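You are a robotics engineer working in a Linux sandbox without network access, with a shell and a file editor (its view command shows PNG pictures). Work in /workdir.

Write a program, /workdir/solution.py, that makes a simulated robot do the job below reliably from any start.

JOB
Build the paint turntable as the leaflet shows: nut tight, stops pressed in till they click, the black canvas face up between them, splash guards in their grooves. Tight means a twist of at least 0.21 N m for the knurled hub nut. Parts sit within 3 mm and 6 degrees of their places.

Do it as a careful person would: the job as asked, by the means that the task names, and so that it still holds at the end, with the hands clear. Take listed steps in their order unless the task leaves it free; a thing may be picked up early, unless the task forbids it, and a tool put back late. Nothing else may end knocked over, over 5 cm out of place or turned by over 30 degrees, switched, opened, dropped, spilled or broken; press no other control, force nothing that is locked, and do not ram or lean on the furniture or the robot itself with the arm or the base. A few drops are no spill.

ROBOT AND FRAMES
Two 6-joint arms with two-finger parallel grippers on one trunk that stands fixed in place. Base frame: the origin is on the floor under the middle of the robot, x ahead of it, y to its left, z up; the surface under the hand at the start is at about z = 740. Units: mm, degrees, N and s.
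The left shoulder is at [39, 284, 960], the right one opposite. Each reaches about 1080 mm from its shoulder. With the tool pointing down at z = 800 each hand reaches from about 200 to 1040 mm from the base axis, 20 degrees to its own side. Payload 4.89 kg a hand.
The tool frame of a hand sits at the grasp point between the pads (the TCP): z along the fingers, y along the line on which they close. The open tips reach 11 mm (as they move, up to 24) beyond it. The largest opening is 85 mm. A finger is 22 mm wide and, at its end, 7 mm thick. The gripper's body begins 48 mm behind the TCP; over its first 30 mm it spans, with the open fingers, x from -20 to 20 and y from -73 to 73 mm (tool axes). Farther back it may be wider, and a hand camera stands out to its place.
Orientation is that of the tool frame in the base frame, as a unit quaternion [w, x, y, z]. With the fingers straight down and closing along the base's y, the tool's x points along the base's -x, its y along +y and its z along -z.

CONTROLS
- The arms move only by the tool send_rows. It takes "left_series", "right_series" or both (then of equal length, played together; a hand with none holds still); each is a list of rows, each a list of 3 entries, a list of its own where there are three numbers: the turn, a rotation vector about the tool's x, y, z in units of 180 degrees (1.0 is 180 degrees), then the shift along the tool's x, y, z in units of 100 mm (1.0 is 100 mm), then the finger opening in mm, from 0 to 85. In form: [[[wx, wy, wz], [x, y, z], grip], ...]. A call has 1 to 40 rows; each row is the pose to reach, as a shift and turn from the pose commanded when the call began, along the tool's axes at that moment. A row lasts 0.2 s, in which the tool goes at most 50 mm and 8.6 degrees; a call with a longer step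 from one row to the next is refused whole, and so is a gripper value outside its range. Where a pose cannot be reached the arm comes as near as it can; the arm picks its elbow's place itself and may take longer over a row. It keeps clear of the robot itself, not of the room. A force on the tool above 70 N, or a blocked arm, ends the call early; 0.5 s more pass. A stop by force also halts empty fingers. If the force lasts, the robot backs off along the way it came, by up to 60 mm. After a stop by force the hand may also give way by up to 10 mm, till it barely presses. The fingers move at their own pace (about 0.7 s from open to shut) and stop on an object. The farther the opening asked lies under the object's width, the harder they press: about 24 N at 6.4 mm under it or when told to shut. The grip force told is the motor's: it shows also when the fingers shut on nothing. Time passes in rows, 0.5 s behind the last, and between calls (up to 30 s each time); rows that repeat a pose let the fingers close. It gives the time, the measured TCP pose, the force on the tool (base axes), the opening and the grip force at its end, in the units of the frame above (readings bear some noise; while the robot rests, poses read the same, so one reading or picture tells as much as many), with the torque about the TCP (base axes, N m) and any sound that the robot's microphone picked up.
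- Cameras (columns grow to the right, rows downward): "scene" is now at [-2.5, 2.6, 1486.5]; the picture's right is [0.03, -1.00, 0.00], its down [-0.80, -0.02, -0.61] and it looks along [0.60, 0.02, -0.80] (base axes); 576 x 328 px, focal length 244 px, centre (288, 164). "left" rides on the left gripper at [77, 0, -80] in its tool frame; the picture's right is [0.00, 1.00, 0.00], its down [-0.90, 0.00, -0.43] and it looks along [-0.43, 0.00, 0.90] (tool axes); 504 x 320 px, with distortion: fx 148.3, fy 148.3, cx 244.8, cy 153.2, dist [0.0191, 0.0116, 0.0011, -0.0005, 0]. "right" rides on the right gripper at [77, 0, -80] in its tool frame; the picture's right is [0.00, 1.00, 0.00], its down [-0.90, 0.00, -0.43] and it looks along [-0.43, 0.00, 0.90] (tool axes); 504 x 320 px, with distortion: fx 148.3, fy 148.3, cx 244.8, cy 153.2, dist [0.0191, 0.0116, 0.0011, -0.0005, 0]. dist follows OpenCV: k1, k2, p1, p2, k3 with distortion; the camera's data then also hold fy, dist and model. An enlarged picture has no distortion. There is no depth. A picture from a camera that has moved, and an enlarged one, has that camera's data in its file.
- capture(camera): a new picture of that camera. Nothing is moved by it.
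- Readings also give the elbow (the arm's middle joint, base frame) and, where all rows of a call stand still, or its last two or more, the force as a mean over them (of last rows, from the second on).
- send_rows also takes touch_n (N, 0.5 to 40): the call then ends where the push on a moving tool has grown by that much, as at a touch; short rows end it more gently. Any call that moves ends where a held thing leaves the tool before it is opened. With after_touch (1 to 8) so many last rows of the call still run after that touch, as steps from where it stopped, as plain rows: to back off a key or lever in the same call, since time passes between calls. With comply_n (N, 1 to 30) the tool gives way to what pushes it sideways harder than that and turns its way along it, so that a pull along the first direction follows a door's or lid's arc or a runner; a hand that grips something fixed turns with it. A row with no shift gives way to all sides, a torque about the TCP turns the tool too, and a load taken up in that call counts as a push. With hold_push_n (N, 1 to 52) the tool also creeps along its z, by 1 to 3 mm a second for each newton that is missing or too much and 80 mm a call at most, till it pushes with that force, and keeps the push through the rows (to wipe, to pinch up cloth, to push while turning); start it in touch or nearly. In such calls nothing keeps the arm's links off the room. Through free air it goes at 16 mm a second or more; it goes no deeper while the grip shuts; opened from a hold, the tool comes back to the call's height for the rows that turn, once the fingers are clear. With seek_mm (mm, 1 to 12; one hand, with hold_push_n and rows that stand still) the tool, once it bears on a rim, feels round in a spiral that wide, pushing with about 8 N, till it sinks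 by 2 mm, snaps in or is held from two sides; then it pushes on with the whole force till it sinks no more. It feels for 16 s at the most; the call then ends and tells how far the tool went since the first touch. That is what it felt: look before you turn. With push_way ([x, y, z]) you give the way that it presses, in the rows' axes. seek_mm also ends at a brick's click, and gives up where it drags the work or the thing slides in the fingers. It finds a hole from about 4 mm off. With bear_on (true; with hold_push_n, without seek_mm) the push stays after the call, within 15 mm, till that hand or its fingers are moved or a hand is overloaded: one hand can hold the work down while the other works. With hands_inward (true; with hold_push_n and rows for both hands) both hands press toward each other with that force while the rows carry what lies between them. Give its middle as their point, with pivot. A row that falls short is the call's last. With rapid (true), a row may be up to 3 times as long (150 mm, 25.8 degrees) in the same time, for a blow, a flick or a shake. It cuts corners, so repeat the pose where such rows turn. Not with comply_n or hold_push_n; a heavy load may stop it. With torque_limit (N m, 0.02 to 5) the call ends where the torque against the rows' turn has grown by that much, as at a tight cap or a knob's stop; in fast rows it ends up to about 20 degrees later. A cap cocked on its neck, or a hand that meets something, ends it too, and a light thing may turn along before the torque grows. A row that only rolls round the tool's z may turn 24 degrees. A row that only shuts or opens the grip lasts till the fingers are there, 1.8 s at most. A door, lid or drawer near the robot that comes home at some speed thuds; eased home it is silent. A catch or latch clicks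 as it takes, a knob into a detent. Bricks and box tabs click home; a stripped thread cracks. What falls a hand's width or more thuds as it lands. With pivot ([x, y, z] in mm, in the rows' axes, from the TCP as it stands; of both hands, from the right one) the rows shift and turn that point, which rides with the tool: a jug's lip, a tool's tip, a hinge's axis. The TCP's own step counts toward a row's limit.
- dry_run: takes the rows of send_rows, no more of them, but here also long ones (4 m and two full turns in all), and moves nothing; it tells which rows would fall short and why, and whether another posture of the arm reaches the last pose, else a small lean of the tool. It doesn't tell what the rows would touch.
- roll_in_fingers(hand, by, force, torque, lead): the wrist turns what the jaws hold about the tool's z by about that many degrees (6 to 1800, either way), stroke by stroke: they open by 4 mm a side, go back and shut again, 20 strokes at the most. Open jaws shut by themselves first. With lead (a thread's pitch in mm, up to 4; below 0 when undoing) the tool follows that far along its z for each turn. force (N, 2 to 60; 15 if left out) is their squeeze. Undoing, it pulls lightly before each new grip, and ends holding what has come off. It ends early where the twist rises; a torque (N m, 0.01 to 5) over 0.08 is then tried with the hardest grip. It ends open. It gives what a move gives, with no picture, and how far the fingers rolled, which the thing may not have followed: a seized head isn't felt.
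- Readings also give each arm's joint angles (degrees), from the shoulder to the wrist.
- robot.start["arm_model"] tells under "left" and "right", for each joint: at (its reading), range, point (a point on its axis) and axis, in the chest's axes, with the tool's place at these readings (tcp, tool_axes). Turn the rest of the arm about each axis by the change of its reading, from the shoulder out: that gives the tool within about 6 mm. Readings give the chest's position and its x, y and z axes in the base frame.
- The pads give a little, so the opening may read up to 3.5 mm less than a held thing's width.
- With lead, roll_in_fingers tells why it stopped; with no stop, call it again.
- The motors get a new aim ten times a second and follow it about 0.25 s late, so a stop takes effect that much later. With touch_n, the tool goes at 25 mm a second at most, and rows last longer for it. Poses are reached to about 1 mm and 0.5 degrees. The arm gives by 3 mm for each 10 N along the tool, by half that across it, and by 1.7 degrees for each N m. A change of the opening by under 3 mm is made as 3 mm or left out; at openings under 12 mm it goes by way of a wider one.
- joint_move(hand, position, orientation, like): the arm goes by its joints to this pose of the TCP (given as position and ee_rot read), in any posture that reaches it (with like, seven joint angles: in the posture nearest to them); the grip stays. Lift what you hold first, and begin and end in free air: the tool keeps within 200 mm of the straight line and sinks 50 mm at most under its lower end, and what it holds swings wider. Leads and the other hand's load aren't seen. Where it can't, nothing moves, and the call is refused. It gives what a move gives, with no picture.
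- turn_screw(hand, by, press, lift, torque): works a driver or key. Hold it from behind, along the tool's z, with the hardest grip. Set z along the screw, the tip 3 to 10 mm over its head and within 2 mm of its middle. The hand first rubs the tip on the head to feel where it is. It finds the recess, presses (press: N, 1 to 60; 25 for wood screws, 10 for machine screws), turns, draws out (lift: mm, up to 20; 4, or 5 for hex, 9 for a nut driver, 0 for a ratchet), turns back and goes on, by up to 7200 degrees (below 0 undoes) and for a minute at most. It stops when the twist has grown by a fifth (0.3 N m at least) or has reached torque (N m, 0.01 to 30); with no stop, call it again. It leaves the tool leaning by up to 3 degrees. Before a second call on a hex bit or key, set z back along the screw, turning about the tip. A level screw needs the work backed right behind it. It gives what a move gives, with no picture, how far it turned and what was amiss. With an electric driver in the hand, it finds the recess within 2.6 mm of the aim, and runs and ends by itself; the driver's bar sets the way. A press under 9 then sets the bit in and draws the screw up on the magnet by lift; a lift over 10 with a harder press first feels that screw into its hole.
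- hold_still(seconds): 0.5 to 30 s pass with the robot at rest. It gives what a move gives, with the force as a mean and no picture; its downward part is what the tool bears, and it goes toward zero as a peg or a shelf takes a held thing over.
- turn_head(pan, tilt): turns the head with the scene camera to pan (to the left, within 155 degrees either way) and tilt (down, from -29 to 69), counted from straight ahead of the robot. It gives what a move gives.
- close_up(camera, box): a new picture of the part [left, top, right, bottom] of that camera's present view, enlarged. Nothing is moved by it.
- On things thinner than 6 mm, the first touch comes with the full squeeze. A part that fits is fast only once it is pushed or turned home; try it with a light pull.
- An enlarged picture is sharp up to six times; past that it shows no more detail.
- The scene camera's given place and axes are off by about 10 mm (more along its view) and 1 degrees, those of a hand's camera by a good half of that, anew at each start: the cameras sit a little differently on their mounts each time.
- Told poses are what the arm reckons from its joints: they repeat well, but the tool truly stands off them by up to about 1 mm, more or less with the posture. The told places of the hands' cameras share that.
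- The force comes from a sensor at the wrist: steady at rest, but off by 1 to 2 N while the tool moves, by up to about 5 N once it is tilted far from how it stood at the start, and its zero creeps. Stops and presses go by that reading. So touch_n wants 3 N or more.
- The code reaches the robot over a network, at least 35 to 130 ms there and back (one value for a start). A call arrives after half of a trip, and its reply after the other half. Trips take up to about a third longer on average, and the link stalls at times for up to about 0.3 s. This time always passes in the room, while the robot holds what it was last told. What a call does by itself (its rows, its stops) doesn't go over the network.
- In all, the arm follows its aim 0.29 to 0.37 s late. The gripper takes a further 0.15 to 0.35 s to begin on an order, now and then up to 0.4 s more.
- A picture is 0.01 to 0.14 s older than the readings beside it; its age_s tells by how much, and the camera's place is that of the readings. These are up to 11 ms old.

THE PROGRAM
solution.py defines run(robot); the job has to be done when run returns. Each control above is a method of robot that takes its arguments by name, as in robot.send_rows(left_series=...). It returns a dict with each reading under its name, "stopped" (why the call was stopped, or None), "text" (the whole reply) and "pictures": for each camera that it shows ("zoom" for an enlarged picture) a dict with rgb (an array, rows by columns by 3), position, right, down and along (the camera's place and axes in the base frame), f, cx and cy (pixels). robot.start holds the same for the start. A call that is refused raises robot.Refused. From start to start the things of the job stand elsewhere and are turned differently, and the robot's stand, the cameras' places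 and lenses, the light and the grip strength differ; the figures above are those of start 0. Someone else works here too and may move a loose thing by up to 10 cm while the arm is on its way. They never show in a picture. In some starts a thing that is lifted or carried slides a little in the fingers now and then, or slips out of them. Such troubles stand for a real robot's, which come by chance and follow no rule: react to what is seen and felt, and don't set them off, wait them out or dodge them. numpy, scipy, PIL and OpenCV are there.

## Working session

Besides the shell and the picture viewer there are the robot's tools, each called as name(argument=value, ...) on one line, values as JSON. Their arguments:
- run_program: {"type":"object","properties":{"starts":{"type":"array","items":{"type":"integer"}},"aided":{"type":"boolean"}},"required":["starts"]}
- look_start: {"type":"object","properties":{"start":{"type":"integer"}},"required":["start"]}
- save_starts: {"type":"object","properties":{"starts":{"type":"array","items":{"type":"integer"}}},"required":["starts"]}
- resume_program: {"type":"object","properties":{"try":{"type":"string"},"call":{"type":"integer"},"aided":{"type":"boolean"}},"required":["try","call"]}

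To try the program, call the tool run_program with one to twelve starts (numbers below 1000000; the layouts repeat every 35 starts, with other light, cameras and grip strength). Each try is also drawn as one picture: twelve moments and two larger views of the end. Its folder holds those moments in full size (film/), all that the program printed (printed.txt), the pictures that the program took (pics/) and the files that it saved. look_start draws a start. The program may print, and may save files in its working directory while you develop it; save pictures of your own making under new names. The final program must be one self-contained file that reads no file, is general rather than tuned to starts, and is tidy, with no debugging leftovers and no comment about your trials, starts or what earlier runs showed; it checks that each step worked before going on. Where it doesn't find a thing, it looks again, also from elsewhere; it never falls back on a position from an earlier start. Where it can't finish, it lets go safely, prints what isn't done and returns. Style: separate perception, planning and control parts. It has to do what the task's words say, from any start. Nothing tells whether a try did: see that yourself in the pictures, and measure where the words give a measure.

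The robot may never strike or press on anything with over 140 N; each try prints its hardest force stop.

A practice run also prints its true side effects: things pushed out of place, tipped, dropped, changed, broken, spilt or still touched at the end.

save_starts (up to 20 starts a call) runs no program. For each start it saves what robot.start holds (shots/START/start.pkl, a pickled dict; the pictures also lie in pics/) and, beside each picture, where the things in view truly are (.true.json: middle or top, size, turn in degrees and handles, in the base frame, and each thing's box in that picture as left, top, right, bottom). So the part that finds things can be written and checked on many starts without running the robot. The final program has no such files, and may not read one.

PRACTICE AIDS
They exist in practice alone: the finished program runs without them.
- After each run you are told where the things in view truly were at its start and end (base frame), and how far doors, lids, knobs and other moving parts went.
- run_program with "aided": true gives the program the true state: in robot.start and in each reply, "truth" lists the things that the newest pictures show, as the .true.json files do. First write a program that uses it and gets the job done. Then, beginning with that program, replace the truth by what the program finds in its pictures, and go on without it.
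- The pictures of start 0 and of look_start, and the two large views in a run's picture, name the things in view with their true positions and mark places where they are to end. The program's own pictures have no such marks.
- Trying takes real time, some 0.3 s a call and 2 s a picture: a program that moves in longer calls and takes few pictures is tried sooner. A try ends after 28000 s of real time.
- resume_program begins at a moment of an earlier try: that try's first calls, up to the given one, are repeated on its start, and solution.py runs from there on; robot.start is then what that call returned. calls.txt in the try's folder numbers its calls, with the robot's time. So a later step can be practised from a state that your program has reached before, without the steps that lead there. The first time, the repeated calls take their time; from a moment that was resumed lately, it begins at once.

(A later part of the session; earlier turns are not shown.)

```bash
cd /workdir; cat src/e_kin.py src/f_plan.py
```

```text
# ======================================================================================
# Planning: the arms' kinematics and clearances
# ======================================================================================

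SHOULDER = vec(60.0, 420.0, 960.0)
UPPER_ARM, FOREARM, WRIST_LINK, HAND_LENGTH = 425.0, 392.0, 100.0, 242.0
UPPER_ARM_OFFSET, FOREARM_OFFSET, HAND_OFFSET = 138.0, 7.0, 134.0
JOINT_LOW = vec(-165, -90, 9, -62, -165, -171)
JOINT_HIGH = vec(165, 108, 160, 268, 165, 171)
MIRROR = {"left": vec(1, 1, 1), "right": vec(1, -1, 1)}


def tip_reach(opening):
    """How far the fingertips reach beyond the TCP."""
    return math.sqrt(57.15 ** 2 - (opening / 2 - 4.9) ** 2) - 32.0


def _arm_plane(swivel):
    """Returns the normal of the arm's plane and a function from an angle off the vertical to a direction in it."""
    out = heading(-swivel)
    return np.cross(EZ, out), lambda t: math.sin(math.radians(t)) * out + math.cos(math.radians(t)) * EZ


def _wrist_axes(q):
    normal, way = _arm_plane(q[0])
    slope = q[1] + q[2] - q[3] + 90
    z = math.sin(math.radians(q[4])) * way(slope + 90) - math.cos(math.radians(q[4])) * normal
    return way(slope), z


def solve_joints(side, tool, flipped=False, near_roll=0.0):
    """The six joint angles for a tool pose, or None; flipped picks the wrist that lies over a level tool."""
    m = MIRROR[side]
    p, R = tool.p * m, tool.R * np.outer(m, m)
    wrist = p - HAND_LENGTH * R[:, 2] - SHOULDER
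    span = math.hypot(wrist[0], wrist[1])
    if span < HAND_OFFSET + 40:
        return None
    swivel = -math.degrees(math.atan2(wrist[1], wrist[0]) + math.asin(HAND_OFFSET / span))
    normal, way = _arm_plane(swivel)
    sign = -1 if flipped else 1
    bend = sign * math.degrees(math.acos(np.clip(-R[:, 2] @ normal, -1, 1)))
    slope = math.degrees(math.atan2(sign * R[:, 2] @ way(90), sign * R[2, 2])) - 90
    end = wrist - WRIST_LINK * way(slope)
    r, h = end @ way(90), end[2]
    cosine = (r * r + h * h - UPPER_ARM ** 2 - FOREARM ** 2) / (2 * UPPER_ARM * FOREARM)
    if abs(cosine) > 1:
        return None
    elbow = math.acos(cosine)
    lift = math.atan2(r, h) - math.atan2(FOREARM * math.sin(elbow), UPPER_ARM + FOREARM * math.cos(elbow))
    lift, elbow = math.degrees(lift), math.degrees(elbow)
    pitch = wrap(lift + elbow + 90 - slope - 103) + 103
    x0 = -way(slope)
    roll = -math.degrees(math.atan2(R[:, 0] @ np.cross(R[:, 2], x0), R[:, 0] @ x0))
    return vec(swivel, lift, elbow, pitch, bend, near_roll + wrap(roll - near_roll))


def tool_pose(side, q):
    """The tool pose at these joint angles."""
    normal, way = _arm_plane(q[0])
    a, z = _wrist_axes(q)
    p = (SHOULDER - HAND_OFFSET * normal + UPPER_ARM * way(q[1]) + FOREARM * way(q[1] + q[2])
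         + WRIST_LINK * a + HAND_LENGTH * z)
    m = MIRROR[side]
    return Pose(p * m, np.c_[-a, np.cross(a, z), z] @ rot(-q[5] * EZ) * np.outer(m, m))


def joints_allowed(q):
    return q is not None and bool(np.all(q >= JOINT_LOW) and np.all(q <= JOINT_HIGH)) and q[4] > 7


def _chain(start, end, count, radius):
    return np.c_[np.linspace(start, end, count), np.full(count, radius)]


def link_balls(side, q):
    """Balls (x, y, z, radius) that cover the arm from the shoulder to the gripper's body."""
    normal, way = _arm_plane(q[0])
    a, z = _wrist_axes(q)
    upper = SHOULDER - UPPER_ARM_OFFSET * normal
    elbow = SHOULDER - FOREARM_OFFSET * normal + UPPER_ARM * way(q[1])
    w1 = elbow + FOREARM * way(q[1] + q[2])
    w2 = w1 - (HAND_OFFSET - FOREARM_OFFSET) * normal
    w3 = w2 + WRIST_LINK * a
    balls = np.vstack([
        _chain(upper, upper + UPPER_ARM * way(q[1]), 9, 60.0), _chain(elbow, w1, 15, 42.0),
        _chain(w1 + 22 * normal, w2, 7, 42.0), _chain(w2 - 22 * a, w3, 6, 42.0),
        _chain(w3 - 32 * z, w3 + 112 * z, 9, 40.0)])
    balls[:, :3] *= MIRROR[side]
    return balls


@functools.lru_cache(maxsize=None)
def gripper_balls(opening):
    """Balls in the tool frame that cover the fingers, their links and the camera."""
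    tip, half = tip_reach(opening), opening / 2
    knuckle = vec(0, 54 + 0.14 * opening, -72 - 0.09 * opening)
    parts = [_chain((x, half + 3.5, tip - 3.5), (x, half + 3.5, tip - 36), 6, 3.5) for x in (-7.5, 0, 7.5)]
    parts += [_chain((0, half + 7, tip - 13), (0, half + 8, tip - 40), 4, 6.5),
              _chain((0, half + 21, tip - 54), knuckle, 5, 13.0), _chain(knuckle, (0, 30, -88), 3, 12.0),
              _chain((0, 12, -70), (0, 24, -88), 2, 21.0)]
    finger = np.vstack(parts)
    extras = np.vstack([_chain((82, 0, -93), (45, 0, -114), 3, 19.0), _chain((-45, 0, -90), (-45, 0, -106), 2, 17.0)])
    return np.vstack([finger, finger * vec(1, -1, 1, 1), extras])


def placed_balls(balls, pose):
    return np.c_[pose(balls[:, :3]), balls[:, 3]]


# ======================================================================================
# Planning: the bench as it is known, free paths, grasps and viewpoints
# ======================================================================================

PARKED = {"left": tool_down((340, 580, 1100)), "right": tool_down((340, -510, 1150))}
OTHER = {"left": "right", "right": "left"}
HAND_CAMERA = Pose((77, 0, -80), rot(-25.35 * EY) @ rot(90 * EZ))
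SIDE_COST = {"left": 0.0, "right": 0.5}
LINK_MARGIN, ARM_MARGIN, TRAVEL_MARGIN = 12.0, 10.0, 14.0


class Setback(Exception):
    """A step went wrong in a way that is worth another try."""


class NoWay(Setback):
    """An arm cannot get to a pose."""


class Bench:
    """The things found so far, the holders they came in, and the spots of the bare table where some of them lay."""

    def __init__(self):
        self.things, self.holders, self.spots = [], [], []
        self.base = self.leaflet = None

    def all(self, shape):
        return [t for t in self.things if t.shape is shape]

    def solids(self, without=()):
        things = [t for t in (self.base, self.leaflet, *self.things) if t and t not in without]
        return [s for t in things for s in t.solids()] + self.holders

    def obstacles(self, without=()):
        """The solids, the table, and the ground behind the leaflet, which no camera surveys."""
        behind = [slab(216, 156, -150, 6).placed(LEAFLET.solids[0].pose), block((-215, -600, 0), (215, -150, 275)),
                  block((-320, -600, 0), (320, -230, 275))]
        table = block((150, -1500, TABLE_Z - 100), (2000, 1500, TABLE_Z))
        return [table, *(s.placed(self.leaflet.pose) for s in behind), *self.solids(without)]

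    def move(self, thing, pose):
        """Puts a thing at a pose, with all that is mounted on it."""
        change = pose @ thing.pose.inv()
        for rider in (t for t in self.things if t.rides_on(thing)):
            rider.pose = (change @ rider.pose).levelled()
        thing.pose = pose

    def gap_under(self, thing, pose):
        """How far a thing at this pose would be from the nearest thing that could bear it."""
        return Solids(self.obstacles([thing])).distances(pose(thing.shape.edges[:, :3])).min()

    def add_holders(self):
        """Adds what the parts stand in or on, and the corner past the leaflet where the paint is kept."""
        for shape, beyond, half_width, top in ((WASHER, 22, 17, 6), (STOP, 30, 17, 14), (GUARD, 20, 68, 28)):
            places = np.array([t.pose.p for t in self.all(shape)])
            first, last = max(itertools.product(places, places), key=lambda pair: np.linalg.norm(pair[0] - pair[1]))
            row = upright(*(first + last)[:2] / 2, TABLE_Z, bearing_of(last - first))
            self.holders.append(slab(np.linalg.norm(last - first) / 2 + beyond, half_width, 0, top).placed(row))
        self.spots = [t.pose.p for t in self.things if t.pose.p[2] < TABLE_Z + 1]
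        self.holders += [drum(7, -18, 0).placed(t.pose) for t in self.all(WASHER)]
        canvas = self.all(CANVAS)[0].pose
        self.holders += [slab(x, y, -40, 0).placed(canvas) for x, y in ((72, 33), (33, 72))]
        corner = upright(canvas.p[0], self.leaflet.pose.p[1], TABLE_Z)
        self.holders += [block((x, -500, 0), (500, y, 195)).placed(corner) for x, y in ((10, -95), (80, -55))]


def arm_balls(side, q, opening):
    return np.vstack([link_balls(side, q), placed_balls(gripper_balls(opening), tool_pose(side, q))])


def load_balls(shape, pose_in_tool):
    points = np.vstack([thinned(shape.edges, 90)[:, :3], shape.edges[shape.edges[:, 2].argmin(), :3]])
    points = np.vstack([points, *(s.pose(-s.half[2] * EZ) for s in shape.solids)])
    return np.c_[pose_in_tool(points), np.zeros(len(points))]


def hand_balls(opening, shape=None, pose_in_tool=None):
    """Balls in the tool frame that cover the gripper and what it holds."""
    return np.vstack([gripper_balls(opening), *([load_balls(shape, pose_in_tool)] if shape else [])])


class Space:
    """The room that one arm has between solids and the balls of the other arm."""

    def __init__(self, side, solids, other_arm):
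        self.side, self.solid_list, self.solids, self.other_arm = side, solids, Solids(solids), other_arm

    def gaps(self, q, body):
        """How far the arm with this hand keeps from each solid, and from the other arm."""
        links = link_balls(self.side, q) + vec(0, 0, 0, LINK_MARGIN)
        balls = np.vstack([links, placed_balls(body, tool_pose(self.side, q))])
        apart = cdist(balls[:, :3], self.other_arm[:, :3]) - balls[:, 3:] - self.other_arm[:, 3]
        return np.r_[(self.solids.distances(balls[:, :3]) - balls[:, 3]).min(axis=1), apart.min() - ARM_MARGIN]

    def joints(self, tool):
        q = solve_joints(self.side, tool)
        return q if joints_allowed(q) else None

    def cost(self, tool, body, least_gap=-0.4):
        """How cramped a tool pose is; infinite if it is out of reach or touches something."""
        q = self.joints(tool)
        if q is None:
            return math.inf
        gaps = self.gaps(q, body)
        if gaps.min() < least_gap:
            return math.inf
        room = np.r_[q - JOINT_LOW, JOINT_HIGH - q]
        return np.exp(-gaps / 7).sum() + 0.7 * np.exp(-room / 9).sum() + 0.1 * (q[5] / 90) ** 2

    def line_cost(self, tools, body, least_gap=-0.4):
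        """The mean cost along straight moves through some tool poses."""
        costs = [self.cost(tools[0], body, least_gap)]
        for a, b in zip(tools, tools[1:]):
            count = max(1, math.ceil(a.gap(b)[0] / 22))
            for k in range(count):
                if costs[-1] < math.inf:
                    costs.append(self.cost(a.toward(b, (k + 1) / count), body, least_gap))
            if costs[-1] == math.inf or np.abs(self.joints(a) - self.joints(b)).max() > 60:
                return math.inf
        return np.mean(costs)

    def lets_pass(self, shape, poses):
        """Tells whether a thing gets through some poses without closing in on a solid."""
        steps = [a.toward(b, t) for a, b in zip(poses, poses[1:]) for t in np.linspace(0, 1, 2 + int(a.gap(b)[0] / 8))]
        gaps = (self.solids.distances(pose(shape.edges[::2, :3])).min(axis=1) for pose in steps)
        least = np.minimum(next(gaps) - 0.3, 4.0)
        return all(np.all(gap >= least) for gap in gaps)

    def raised(self, tool, z):
        """Joint angles with the tool as it is turned but at a height, drawn toward the shoulder as reach requires."""
        inward = unit(flat(SHOULDER * MIRROR[self.side] - tool.p))
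        options = (self.joints(tool.at_height(max(z, tool.p[2])).shifted(10 * k * inward)) for k in range(25))
        return next((q for q in options if q is not None), None)

    def route(self, start, goal, body, upside=None):
        """Joint angles to pass on the way to a tool pose; upside is the tool's direction that has to stay up."""
        end, here = self.joints(goal), tool_pose(self.side, start)
        if end is None:
            raise NoWay(f"the {self.side} arm does not reach {goal.p.round()}")
        ends = np.minimum(self.gaps(start, body), self.gaps(end, body))
        least_up = None if upside is None else min(here.R[2] @ upside, goal.R[2] @ upside) - 0.15

        def free(a, b, margin):
            count = 2 + int(np.abs((b - a) * vec(1, 1, 0.7, 0.4, 0.4, 0.2)).sum() / 1.2)
            for t in sorted(np.linspace(0, 1, count), key=lambda t: (t * 7.3) % 1):
                q = a + t * (b - a)
                if np.any(self.gaps(q, body) < np.minimum(margin, ends - 1.0)):
                    return False
                if upside is not None and tool_pose(self.side, q).R[2] @ upside < least_up:
                    return False
            return True

        heights = [z for z in range(int(min(here.p[2], goal.p[2])) + 30, 1300, 35)]
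        lifts = [[self.raised(here, z), self.raised(goal, z)] for z in heights]
        detours = [[a, self.joints(here.toward(goal, 0.5).shifted(vec(dx, dy, 0)).at_height(z)), b]
                   for (a, b), z in zip(lifts[2::2], heights[2::2]) for dx in (0, -150) for dy in (150, -150, 0)]
        for margin in (TRAVEL_MARGIN, TRAVEL_MARGIN / 3):
            for vias in ([], *lifts, *detours):
                stations = [start, *vias, end]
                if all(q is not None for q in vias) and all(free(a, b, margin) for a, b in zip(stations, stations[1:])):
                    return stations[1:]
        raise NoWay(f"no free path for the {self.side} arm to {goal.p.round()}")

    def seen_share(self, tool, points, opening, carried=()):
        """The share of the points that the hand's camera would see from a tool pose."""
        camera = tool @ HAND_CAMERA
        q = camera.inv()(points)
        inside = (np.abs(q[:, 0]) < 1.4 * q[:, 2]) & (np.abs(q[:, 1]) < 0.9 * q[:, 2])
        own = [s.placed(tool) for s in (*gripper_blockers(opening), *carried)]
        return (inside & unhidden(camera.p, points, [*own, *self.solid_list])).mean()

    def viewpoint(self, tools, points, body, opening, carried=()):
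        """Of some tool poses, the earlier ones preferred, a free one that shows the points well."""
        best, best_score = None, -math.inf
        for rank, tool in enumerate(tools):
            score = self.seen_share(tool, points, opening, carried) - 0.3 * rank / len(tools)
            if score > best_score:
                score -= 0.05 * self.cost(tool, body, 8.0)
                if score > best_score:
                    best, best_score = tool, score
        if best is None:
            raise NoWay(f"no free viewpoint for the {self.side} hand")
        return best


def poses_around(tool):
    """Poses near a tool pose and turned like it, the nearest first."""
    shifts = [vec(x, y, z) for x in range(-30, 151, 30) for y in (0, 40, -40, 75, -75) for z in (0, 35, 70)]
    ahead = upright(0, 0, 0, bearing_of(-tool.R[:, 0])).R
    return [tool.shifted(ahead @ s) for s in sorted(shifts, key=np.linalg.norm)]


def poses_facing(point, distance, yaw=0.0, lean=0.0):
    """Tool poses whose camera looks at a point from about this distance, turn and lean, the closest to these first."""
    options = itertools.product(range(-180, 180, 30), (0, 12, 24, 36), (0, 40, 90))
    poses = []
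    for turn, more_lean, farther in sorted(options, key=lambda o: abs(o[0]) / 60 + o[1] / 12 + o[2] / 50):
        tool = tool_down((0, 0, 0), yaw + turn, lean + more_lean)
        camera = point - (distance + farther) * (tool.R @ unit(vec(-0.14, 0, 1)))
        poses.append(tool.shifted(camera - tool(HAND_CAMERA.p)))
    return poses


def poses_before_face(middle, normal, present):
    """Tool poses whose camera looks down on an upright face from either side, those by the present one first."""
    pairs = zip(*(poses_facing(middle, 270, bearing_of(way), 36) for way in (normal, -normal)))
    tools = [tool for pair in pairs for tool in pair
             if 0.45 < abs(unit(middle - tool(HAND_CAMERA.p)) @ normal) < 0.88]
    return sorted(tools, key=lambda tool: tool.gap(present)[0] > 25)


class Grasp:
    """A way to hold a thing: the tool's pose in the thing's frame as it closes and once it has lifted.

    The hand comes from back, opened to wide. drop is how far over a floor the thing is let go, for the fingertips'
    sake; a pinch is taken with the fingertips on the floor.
    """

    def __init__(self, tool, width, wide, back, cost=0.0, lifted=None, drop=0.0, is_pinch=False):
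        self.tool, self.width, self.wide, self.back, self.cost = tool, width, wide, back, cost
        self.lifted, self.drop, self.is_pinch = lifted or tool, drop, is_pinch
        self.shut, self.release = width - 8.0 if width > 20 else 0.0, min(wide, width + 11)


def tips_at(point, tool, width):
    """The tool so shifted that its fingertips, shut on this width, end at a point."""
    return Pose(point - tool.R[:, 2] * tip_reach(width), tool.R)


def touching(point, tool):
    """The tool so shifted that the lowest part of its shut fingertips lies at a point."""
    corners = np.array([(*c, tip_reach(0)) for c in rectangle(10.5, 6.5)]) @ tool.R.T
    return Pose(point - np.average(corners, axis=0, weights=np.exp(corners[:, 2].min() - corners[:, 2])), tool.R)


def round_grasps(width, tips, leans, rise):
    """Across a round thing, the fingertips this high over its foot."""
    grasps = []
    for yaw, lean, gap in itertools.product(range(0, 360, 15), leans, (13, 7)):
        corner = 11 * abs(math.sin(math.radians(lean)))
        height = tips + corner if tips > 0 else tips
        grasps.append(Grasp(tips_at(height * EZ, tool_down(EZ, yaw, lean), width), width, width + gap, rise * EZ,
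                            abs(lean) / 25 + (13 - gap) / 10, drop=max(0.0, 1 + corner - height) * (tips < 0)))
    return grasps


def slanting_grasps(shape, width, depth):
    """Across a round thing from any direction, the fingertips this far past its middle."""
    tools = [(tool_down(EZ, yaw, lean), lean) for yaw in range(0, 360, 15) for lean in range(-90, 91, 15)]
    return [Grasp(tips_at(shape.middle + depth * tool.R[:, 2], tool, width), width, width + gap, -45 * tool.R[:, 2],
                  0.3 + abs(lean) / 40 + (13 - gap) / 10) for tool, lean in tools for gap in (13, 7)]


def pinches(width):
    return [Grasp(tips_at(0.2 * EZ, tool_down(EZ, yaw), width), width, width + 8, 35 * EZ, 1.0, is_pinch=True)
            for yaw in range(0, 360, 15)]


def bar_grasps():
    grasps = []
    for yaw, offset, lean, roll in itertools.product((0, 180), (50, 65, 80, -50), (0, 10, 20, 30, 40), (0, 12, -12)):
        tool = tool_down(EZ, yaw, lean).turned(roll * EX)
        tips = (2 + 11 * math.sin(math.radians(lean)) + abs(roll) / 3) * EZ - offset * heading(yaw)
        cost = lean / 50 + abs(roll) / 8 + abs(offset - 50) / 200
        grasps += [Grasp(tips_at(tips, tool, 24), 24, wide, -45 * tool.R[:, 2], cost + (38 - wide) / 10)
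                   for wide in (38, 32)]
    return grasps


def guard_grasps():
    return [Grasp(tips_at(71 * EZ - 17 * heading(yaw), tool_down(EZ, yaw, lean), 5), 5, 22, 50 * EZ, abs(lean) / 15)
            for yaw in (0, 180) for lean in (0, 12, -12)]


def canvas_grasps():
    """From the side near a corner, where the canvas overhangs its block.

    The lower pad meets its rim first and scoops it up, so that it swings level with the pads as it lifts.
    """
    def on_lower_pad(rim, tool, opening):
        return tool.shifted(rim - tool((0, -np.sign(tool.R[2, 1]) * opening / 2, tip_reach(opening) - 26)))

    grasps = []
    for edge, corner, skew, pitch, side in itertools.product(QUARTERS, (50, -50), range(-40, 41, 10),
                                                             (4, 8, 12, 16, 20), (1, -1)):
        rim, yaw = upright(0, 0, 0, edge)((-75, corner - skew / 3, 0)), edge + skew
        grasps.append(Grasp(on_lower_pad(rim, tool_level(EZ, yaw, pitch, side), 40), 18, 52, -52 * heading(yaw),
                            abs(skew) / 80 + pitch / 30, on_lower_pad(rim, tool_level(EZ, yaw, 0, side), 18)))
    return grasps


GRASPS = {WASHER: round_grasps(34, -5, (0, 8, 16), 45), BEARING: round_grasps(40, 2, (0, 15, -15), 45),
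          HUB: round_grasps(56, 6, (0, 15, -15, 30), 68), NUT: round_grasps(32, 2, (0, 15, -15), 45),
          STOP: round_grasps(26, 1.5, (0,), 45), ORANGE_BAR: bar_grasps(), GREEN_BAR: bar_grasps(),
          GUARD: guard_grasps(), CANVAS: canvas_grasps()}
AWKWARD_GRASPS = {WASHER: slanting_grasps(WASHER, 34, 4) + pinches(34), BEARING: slanting_grasps(BEARING, 40, 4),
                  HUB: slanting_grasps(HUB, 56, 7), NUT: slanting_grasps(NUT, 32, 4), STOP: slanting_grasps(STOP, 26, 4)}
LIFT_FREE = {GUARD: 22.0, STOP: 11.0, WASHER: 4.0}


class Seat:
    """Where a thing belongs on its parent.

    The poses are equally good and in the parent's frame; entry is how far above them the thing comes free;
    marks are points of the parent that the carrying hand's camera has to see to tell where the seat is,
    and turn is by how much that view may correct the parent's turn. A thing that stops less than slack short is in;
    over the last stretch, as long as snug, it may rub.
    """

    def __init__(self, parent, poses, entry, marks=None, turn=0.0, slack=3.0, snug=0.0):
        self.parent, self.poses, self.entry = parent, poses, entry
        self.marks, self.turn, self.slack, self.snug = marks, turn, slack, snug

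    def places(self):
        return [self.parent.pose @ p for p in self.poses]

    def nearest(self, pose):
        return min(self.places(), key=lambda p: sum(p.gap(pose)))


def turns_at(x, z, yaws=range(0, 360, 15)):
    return [upright(x, 0, z, yaw) for yaw in yaws]


def righting_seat(bench, thing):
    """Free places on the table where a thing that lies on its side, once tipped up, falls onto its foot."""
    shape, pose, solids = thing.shape, thing.pose, Solids(bench.solids([thing]))
    spots = [spot for spot in bench.spots if solids.distances(spot[None] + 5 * EZ).min() > shape.radius + 12]
    hinge, tilts = unit(np.cross(EZ, pose.R[:, 2])), (46,) if shape is STOP else (0, 22, 44)
    poses = [shape.laid(rot(yaw * EZ) @ rot((tilt - pose.tilt) * hinge) @ pose.R, spot)
             for spot in spots for tilt in tilts for yaw in range(0, 360, 30)]
    return Seat(Thing(shape, Pose()), poses, 6.0, slack=6.0)


def way_out(space, thing, grasp):
    """Tool poses that lift a grasped thing free: straight up, or else sideways first. None if there are none."""
    tool, hold = thing.pose @ grasp.tool, grasp.tool.inv()
    rise = {GUARD: 112.0, HUB: 35.0}.get(thing.shape, 45.0)
    first = tool.raised(LIFT_FREE.get(thing.shape, 4.0) + 3)
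    slides = [d * heading(yaw) for d in (15, 40, 70, 110) for yaw in range(0, 360, 30)]
    for slide in (0 * EX, *slides):
        path = [first, first.shifted(slide), tool.shifted(slide).raised(rise)]
        if (space.lets_pass(thing.shape, [pose @ hold for pose in path])
                and space.line_cost(path, gripper_balls(grasp.width), 0.9) < math.inf):
            return path
    return None


def best_place(space, grasp, places, entry):
    """The cost of the least cramped of some places for a thing in this grasp, and that place."""
    shut, options = gripper_balls(grasp.width), [(math.inf, 0)]
    tools = [place.raised(grasp.drop) @ grasp.lifted for place in places]
    rough = [space.cost(tool, shut) for tool in tools]
    for k in (k for k in np.argsort(rough)[:3] if rough[k] < math.inf):
        away = tools[k].shifted(places[k].R @ grasp.back)
        options.append((space.line_cost([tools[k], tools[k].raised(entry + 12 - grasp.drop)], shut)
                        + 0.5 * space.line_cost([tools[k], away], gripper_balls(grasp.release)), k))
    cost, k = min(options)
    return cost, places[k]


Plan = collections.namedtuple("Plan", "cost side grasp place")


def grasp_plans(spaces, thing, seat, grasps):
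    """Ways to move a thing to its seat with one of the grasps, the best first."""
    options, plans = [], []
    for space, grasp in itertools.product(spaces, grasps if seat.poses else ()):
        cost = space.cost(thing.pose @ grasp.tool, gripper_balls(grasp.wide))
        if cost < math.inf:
            options.append((cost + SIDE_COST[space.side] + grasp.cost, space, grasp))
    for cost, space, grasp in sorted(options, key=lambda option: option[0]):
        if sum(plan.side == space.side for plan in plans) >= 8:
            continue
        tool = thing.pose @ grasp.tool
        hover = tool.shifted(thing.pose.R @ grasp.back)
        cost += 0.5 * space.line_cost([tool, hover], gripper_balls(grasp.wide))
        if cost < math.inf:
            place_cost, place = best_place(space, grasp, seat.places(), seat.entry)
            if place_cost < math.inf and way_out(space, thing, grasp):
                cost += 1.5 * (1 - space.seen_share(hover, thing.pose(thing.shape.core), grasp.wide))
                plans.append(Plan(cost + place_cost, space.side, grasp, place))
    return sorted(plans, key=lambda plan: plan.cost)


def drag_plans(spaces, bar):
    """Ways (side, tool, way) to draw a bar by a fingertip on its end to where it is easily grasped, the best first."""
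    def hardship(pose):
        return min(space.cost(pose @ g.tool, gripper_balls(g.wide)) + g.cost for space in spaces
                   for g in GRASPS[bar.shape][::2] if g.cost < 1)

    shut, plans = gripper_balls(0), []
    for space, spot in itertools.product(spaces, bar.pose([(x, 0, BAR_HEIGHT) for x in (92, -92)])):
        tools = [touching(spot, tool_down(EZ, yaw).turned(lean * heading(axis)))
                 for yaw in range(-120, 121, 60) for axis in range(0, 360, 10) for lean in (10, 20, 30, 38, 45)]
        tools = cheapest(tools, lambda tool: space.cost(tool, shut) + 1 + tool.R[2, 2])[:6]
        for way in (d * heading(yaw) for d in (70, 110, 150) for yaw in range(0, 360, 30)) if tools else ():
            if space.lets_pass(bar.shape, [bar.pose, bar.pose.shifted(way)]):
                ease = 2 * min(hardship(bar.pose.shifted(way)), 9) + np.linalg.norm(way) / 150
                plans += [(ease + space.line_cost([tool, tool.shifted(way), tool.shifted(way).raised(35)], shut)
                           + space.cost(tool, shut), space.side, tool, way) for tool in tools]
    return [plan[1:] for plan in cheapest(plans, lambda plan: plan[0])]


def cheapest(options, cost):
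    """The options that are possible at all, the cheapest first."""
    costs = [cost(option) for option in options]
    return [options[k] for k in np.argsort(costs) if costs[k] < math.inf]


def bar_ends(bars):
    """Frames at the middle of the cross whose x runs out along each half of each bar."""
    return [bar.pose @ upright(0, 0, 0, yaw) for bar in bars for yaw in (0, 180)]


def straddle(end, radius, lean, opening):
    """The tool with a finger on either side of a bar's end, its camera outward."""
    return end @ tips_at(vec(radius, 0, 4 + lean / 30), tool_down(EZ, 180, lean), opening)


def pressing_poses(spaces, knobs):
    """The cost and, for each side, the tool pose that lays shut fingertips on one of two knobs."""
    best_cost, best_tools, shut = math.inf, None, gripper_balls(0)
    for order in (knobs, knobs[::-1]):
        options = []
        for space, knob, other in zip(spaces, order, order[::-1]):
            tools = [(tips_at(knob, tool_down(EZ, yaw).turned(lean * np.cross(EZ, unit(knob - other))), 0), lean)
                     for yaw in range(-180, 180, 20) for lean in (0, 8, 16)]
            costs = [(space.line_cost([tool.raised(6), tool.raised(40)], shut) + lean / 10, tool) for tool, lean in tools]
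            options.append([(cost, tool, arm_balls(space.side, space.joints(tool), 0)) for cost, tool in costs
                            if cost < math.inf and space.joints(tool) is not None])
        for a, b in itertools.product(*options):
            if a[0] + b[0] < best_cost:
                apart = (cdist(a[2][:, :3], b[2][:, :3]) - a[2][:, 3:] - b[2][:, 3]).min()
                cost = a[0] + b[0] + 8 * math.exp(-(apart - 35) / 12)
                if apart > 35 and cost < best_cost:
                    best_cost, best_tools = cost, {spaces[0].side: a[1], spaces[1].side: b[1]}
    return best_cost, best_tools
```

```bash
cd /workdir; cat src/g_control.py
```

```text
# ======================================================================================
# Control: the hands
# ======================================================================================

GIVE = 0.3  # how far an arm yields along its tool for each newton


class Slipped(Setback):
    """The held thing has left the fingers."""


class Link:
    """The robot's calls and its latest readings."""

    def __init__(self, robot):
        self.robot, self.readings = robot, dict(robot.start)

    def call(self, name, **arguments):
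        try:
            reply = getattr(self.robot, name)(**arguments)
        except self.robot.Refused as refusal:
            raise Setback(f"{name} was refused: {refusal}") from refusal
        self.readings.update(reply)
        return reply

    def enlarge(self, camera, lens, place, points, margin):
        """A picture from a camera at a place, enlarged to show some points with a margin in mm round them."""
        q = place.inv()(points)
        depth, size = np.maximum(q[:, 2:], 30), vec(*lens["rgb"].shape[1::-1])
        pixels = vec(lens["cx"], lens["cy"]) + lens["f"] * q[:, :2] / depth
        pad = 1.25 * margin * lens["f"] / depth
        low, high = np.clip((pixels - pad).min(axis=0), 0, size), np.clip((pixels + pad).max(axis=0), 0, size)
        half = size / 2 * np.clip(((high - low) / size).max(), 1 / 6, 0.9)
        middle = np.clip((low + high) / 2, half + 0.01, size - half - 0.01)
        return self.call("close_up", camera=camera, box=[*map(float, middle - half), *map(float, middle + half)])[
            "pictures"]["zoom"]


def paced(path, step, turn):
    """Poses along path(t) for t up to 1, eased in and out, at most step and turn apart."""
    fine = np.linspace(0, 1, 25)
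    poses = [path(t) for t in fine]
    length = np.cumsum([0, *(1e-6 + (a.gap(b) / vec(step, turn)).max() for a, b in zip(poses, poses[1:]))])
    u = np.linspace(0, 1, 1 + math.ceil(1.5 * length[-1]))[1:]
    return [path(t) for t in np.interp((3 - 2 * u) * u * u * length[-1], length, fine)]


class Hand:
    """One arm with its gripper and camera. load is the thing it holds, hold that thing's pose in the tool frame."""

    def __init__(self, link, side):
        self.link, self.side, self.lens = link, side, link.readings["pictures"][side]
        self.grip, self.mount, self.brightness = 85.0, Pose(), None
        self.load = self.hold = self.empty_below = None

    def reading(self, name):
        return self.link.readings[f"{self.side}_{name}"]

    @property
    def pose(self):
        w, x, y, z = self.reading("ee_rot")
        return Pose(self.reading("position"), Rotation.from_quat([x, y, z, w]).as_matrix())

    @property
    def joints(self):
        read = np.delete(self.reading("joint angles"), 2)
        solved = solve_joints(self.side, self.pose, near_roll=read[5])
        return solved if solved is not None and np.abs(solved - read).max() < 8 else read

    @property
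    def width(self):
        return float(np.clip(self.reading("gripper_width"), 0, 85))

    def balls(self):
        """Balls in the tool frame that cover the gripper, as it is and as it is told to be, and its load."""
        if self.load:
            return hand_balls(round(self.width), self.load.shape, self.hold)
        return np.vstack([gripper_balls(opening) for opening in {round(self.width), round(self.grip)}])

    def rows(self, poses):
        here = self.pose.inv()
        return [[(rotvec_of(d.R) / 180).tolist(), (d.p / 100).tolist(), float(self.grip)]
                for d in (here @ pose for pose in poses)]

    def play(self, poses, **options):
        """Moves through the poses, a row each. Tells whether a touch that was asked for ended the move."""
        while poses:
            here = self.pose
            count = next((k for k, pose in enumerate(poses[:40]) if here.gap(pose)[1] > 165), 40)
            if np.any(here.gap(poses[0]) > vec(49, 8.4)):
                poses, count = paced(lambda t: here.toward(poses[0], t), 20, 4) + poses[1:], 1
            stopped = self.link.call("send_rows", **{f"{self.side}_series": self.rows(poses[:count])}, **options)["stopped"]
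            poses = poses[count:]
            if self.load:
                self.load.pose = self.pose @ self.hold
            if self.load and ("left the tool" in (stopped or "") or self.width < self.empty_below):
                self.load = None
                raise Slipped(f"what the {self.side} hand held slipped out")
            if stopped and "as much as was asked" in stopped:
                return True
            if stopped:
                raise Setback(stopped)
        return False

    def legs(self, poses, step, turn):
        ends = [self.pose, *poses]
        return [p for a, b in zip(ends, poses) for p in paced(functools.partial(a.toward, b), step, turn)]

    def go(self, *poses, step=30.0, turn=6.0):
        """Moves in straight lines."""
        self.play(self.legs(poses, step, turn))

    def sweep(self, stations, step, turn):
        """Moves by way of some joint angles."""
        poses = []
        for a, b in zip([self.joints, *stations], stations):
            poses += paced(lambda t: tool_pose(self.side, a + t * (b - a)), step, turn)
        self.play(poses)

    def settle(self, pose, within_mm=0.55, within_degrees=0.35):
        """Moves to a pose nearby and corrects what the arm fell short of it."""
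        for _ in range(3):
            if np.all(self.pose.gap(pose) < vec(within_mm, within_degrees)):
                return
            self.go(pose)
        if np.any(self.pose.gap(pose) > vec(3, 2)):
            raise Setback(f"the {self.side} hand does not get to {pose.p.round()}")

    def feel(self, pose, force, step=4.0):
        """Moves toward a pose till something pushes back; gives the way that was left, 0 without a touch."""
        here = self.pose
        count = 1 + int(max(here.gap(pose) / vec(step, 4.0)))
        touched = self.play([here.toward(pose, (k + 1) / count) for k in range(count)], touch_n=force)
        return max(0.0, (pose.p - self.pose.p) @ unit(pose.p - here.p)) if touched else 0.0

    def thread_down(self, tool, heights, enough, snug):
        """Sinks through some heights over a tool pose, going on from wherever a lead-in pushes the hand.

        Below the height snug it pushes harder. Tells whether it got down to the height that is enough.
        """
        floor, height = tool.p[2], math.inf
        for _ in range(10):
            rest = [tool.at_height(floor + h) for h in heights if h < height - 0.5]
            touched = self.play(rest, touch_n=8.0 if height < snug else 3.5)
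            tool, last, height = self.pose, height, self.pose.p[2] - floor
            if not touched or height < enough or height > last - 0.6:
                break
        return height < enough

    def jaws(self, opening):
        self.grip = opening
        self.play([self.pose])

    def seize(self, thing, grasp):
        """Shuts the fingers on a thing; tells whether they hold it."""
        self.jaws(grasp.shut)
        short = (thing.pose @ grasp.tool).inv()(self.pose.p) * vec(1, 0, 1)
        if abs(self.width - grasp.width) < (grasp.width - grasp.shut) / 2 and self.reading("grasp_force") > 5:
            self.load, self.hold = thing, grasp.lifted.inv().shifted(-short)
            self.empty_below, thing.parent = (grasp.width + grasp.shut) / 2, None
        return bool(self.load)

    def let_go(self, opening):
        self.load = None
        self.jaws(opening)

    def screw(self, travel, pitch, twist):
        """Turns what lies between the fingers down its thread; tells whether the twist was reached near its end."""
        turned, expected = 0.0, 360 * travel / pitch
        for _ in range(12):
            reply = self.link.call("roll_in_fingers", hand=self.side, by=float(np.clip(expected + 240 - turned, 360, 1800)),
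                                   force=15, torque=twist, lead=pitch)
            self.grip, turned = self.width, turned + reply["fingers rolled"]
            if "torque asked" in (reply["stopped"] or "") and turned > expected - 480:
                return True
            if turned > expected + 1080:
                break
        return False

    def blockers(self):
        return [s.placed(self.pose) for s in gripper_blockers(self.width)]

    def look(self, points, margin):
        picture = self.link.enlarge(self.side, self.lens, self.pose @ HAND_CAMERA @ self.mount, points, margin)
        return View(picture, self.mount, self.blockers(), self.brightness)


class Rig:
    """Both hands, moving among the things on the bench."""

    def __init__(self, robot):
        self.link, self.bench = Link(robot), Bench()
        self.hands = {side: Hand(self.link, side) for side in OTHER}

    def other(self, hand):
        return self.hands[OTHER[hand.side]]

    def space(self, hand, without=(), other_at=None):
        """The room of a hand, with the other one where it is or, if given, at another pose."""
        other = self.other(hand)
        q = other.joints if other_at is None else solve_joints(other.side, other_at)
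        return Space(hand.side, self.bench.obstacles([hand.load, *without]), arm_balls(other.side, q, round(other.width)))

    def space_alone(self, hand, without=()):
        return self.space(hand, without, PARKED[OTHER[hand.side]])

    def travel(self, hand, goal):
        if np.all(hand.pose.gap(goal) < vec(2, 1)):
            return
        upside = hand.hold.R[:, 2] if hand.load else None
        stations = self.space(hand).route(hand.joints, goal, hand.balls(), upside)
        hand.sweep(stations, *((28, 4) if hand.load and hand.load.shape is CANVAS else (44, 7.8)))
        hand.settle(goal, 2.5, 1.2)

    def park(self, hand):
        self.travel(hand, PARKED[hand.side])

    def give_room(self, hand):
        """Parks the other hand."""
        self.park(self.other(hand))

    def move_to_see(self, hand, tools, points, without=()):
        """Moves to the best of some tool poses for a view of the points."""
        carried = [s.placed(hand.hold) for s in hand.load.shape.solids] if hand.load else []
        space = self.space(hand)
        space.solid_list = self.bench.solids([hand.load, *without]) + self.other(hand).blockers()
        self.travel(hand, space.viewpoint(tools, points, hand.balls(), hand.width if hand.load else hand.grip, carried))

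    def play_both(self, poses):
        """Moves both hands together through their poses."""
        reply = self.link.call("send_rows", **{f"{side}_series": self.hands[side].rows(poses[side]) for side in poses})
        if reply["stopped"]:
            raise Setback(reply["stopped"])
        return reply

    def press_both(self, tools, push):
        """From above, lowers both hands past their tool poses till each pushes so hard; counts the clicks heard."""
        def move(depths):
            return self.play_both({side: [tool.raised(-d) for d in depths] for side, tool in tools.items()})

        move([-15, -8, -4, -4, -4])
        zero = {side: hand.reading("force")[2] for side, hand in self.hands.items()}
        clicks = move([*np.arange(-3, 6.1, 1.0), 6, 6])["text"].count("snap")
        for _ in range(3):
            lacking = {side: push - hand.reading("force")[2] + zero[side] for side, hand in self.hands.items()}
            if max(lacking.values()) < 3:
                break
            deeper = {side: [hand.pose.raised(-GIVE * lacking[side] * t) for t in (0.3, 0.6, 1, 1, 1)]
                      for side, hand in self.hands.items()}
            clicks += self.play_both(deeper)["text"].count("snap")
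        move([-4, -10, -20, -35, -35])
        return clicks
```

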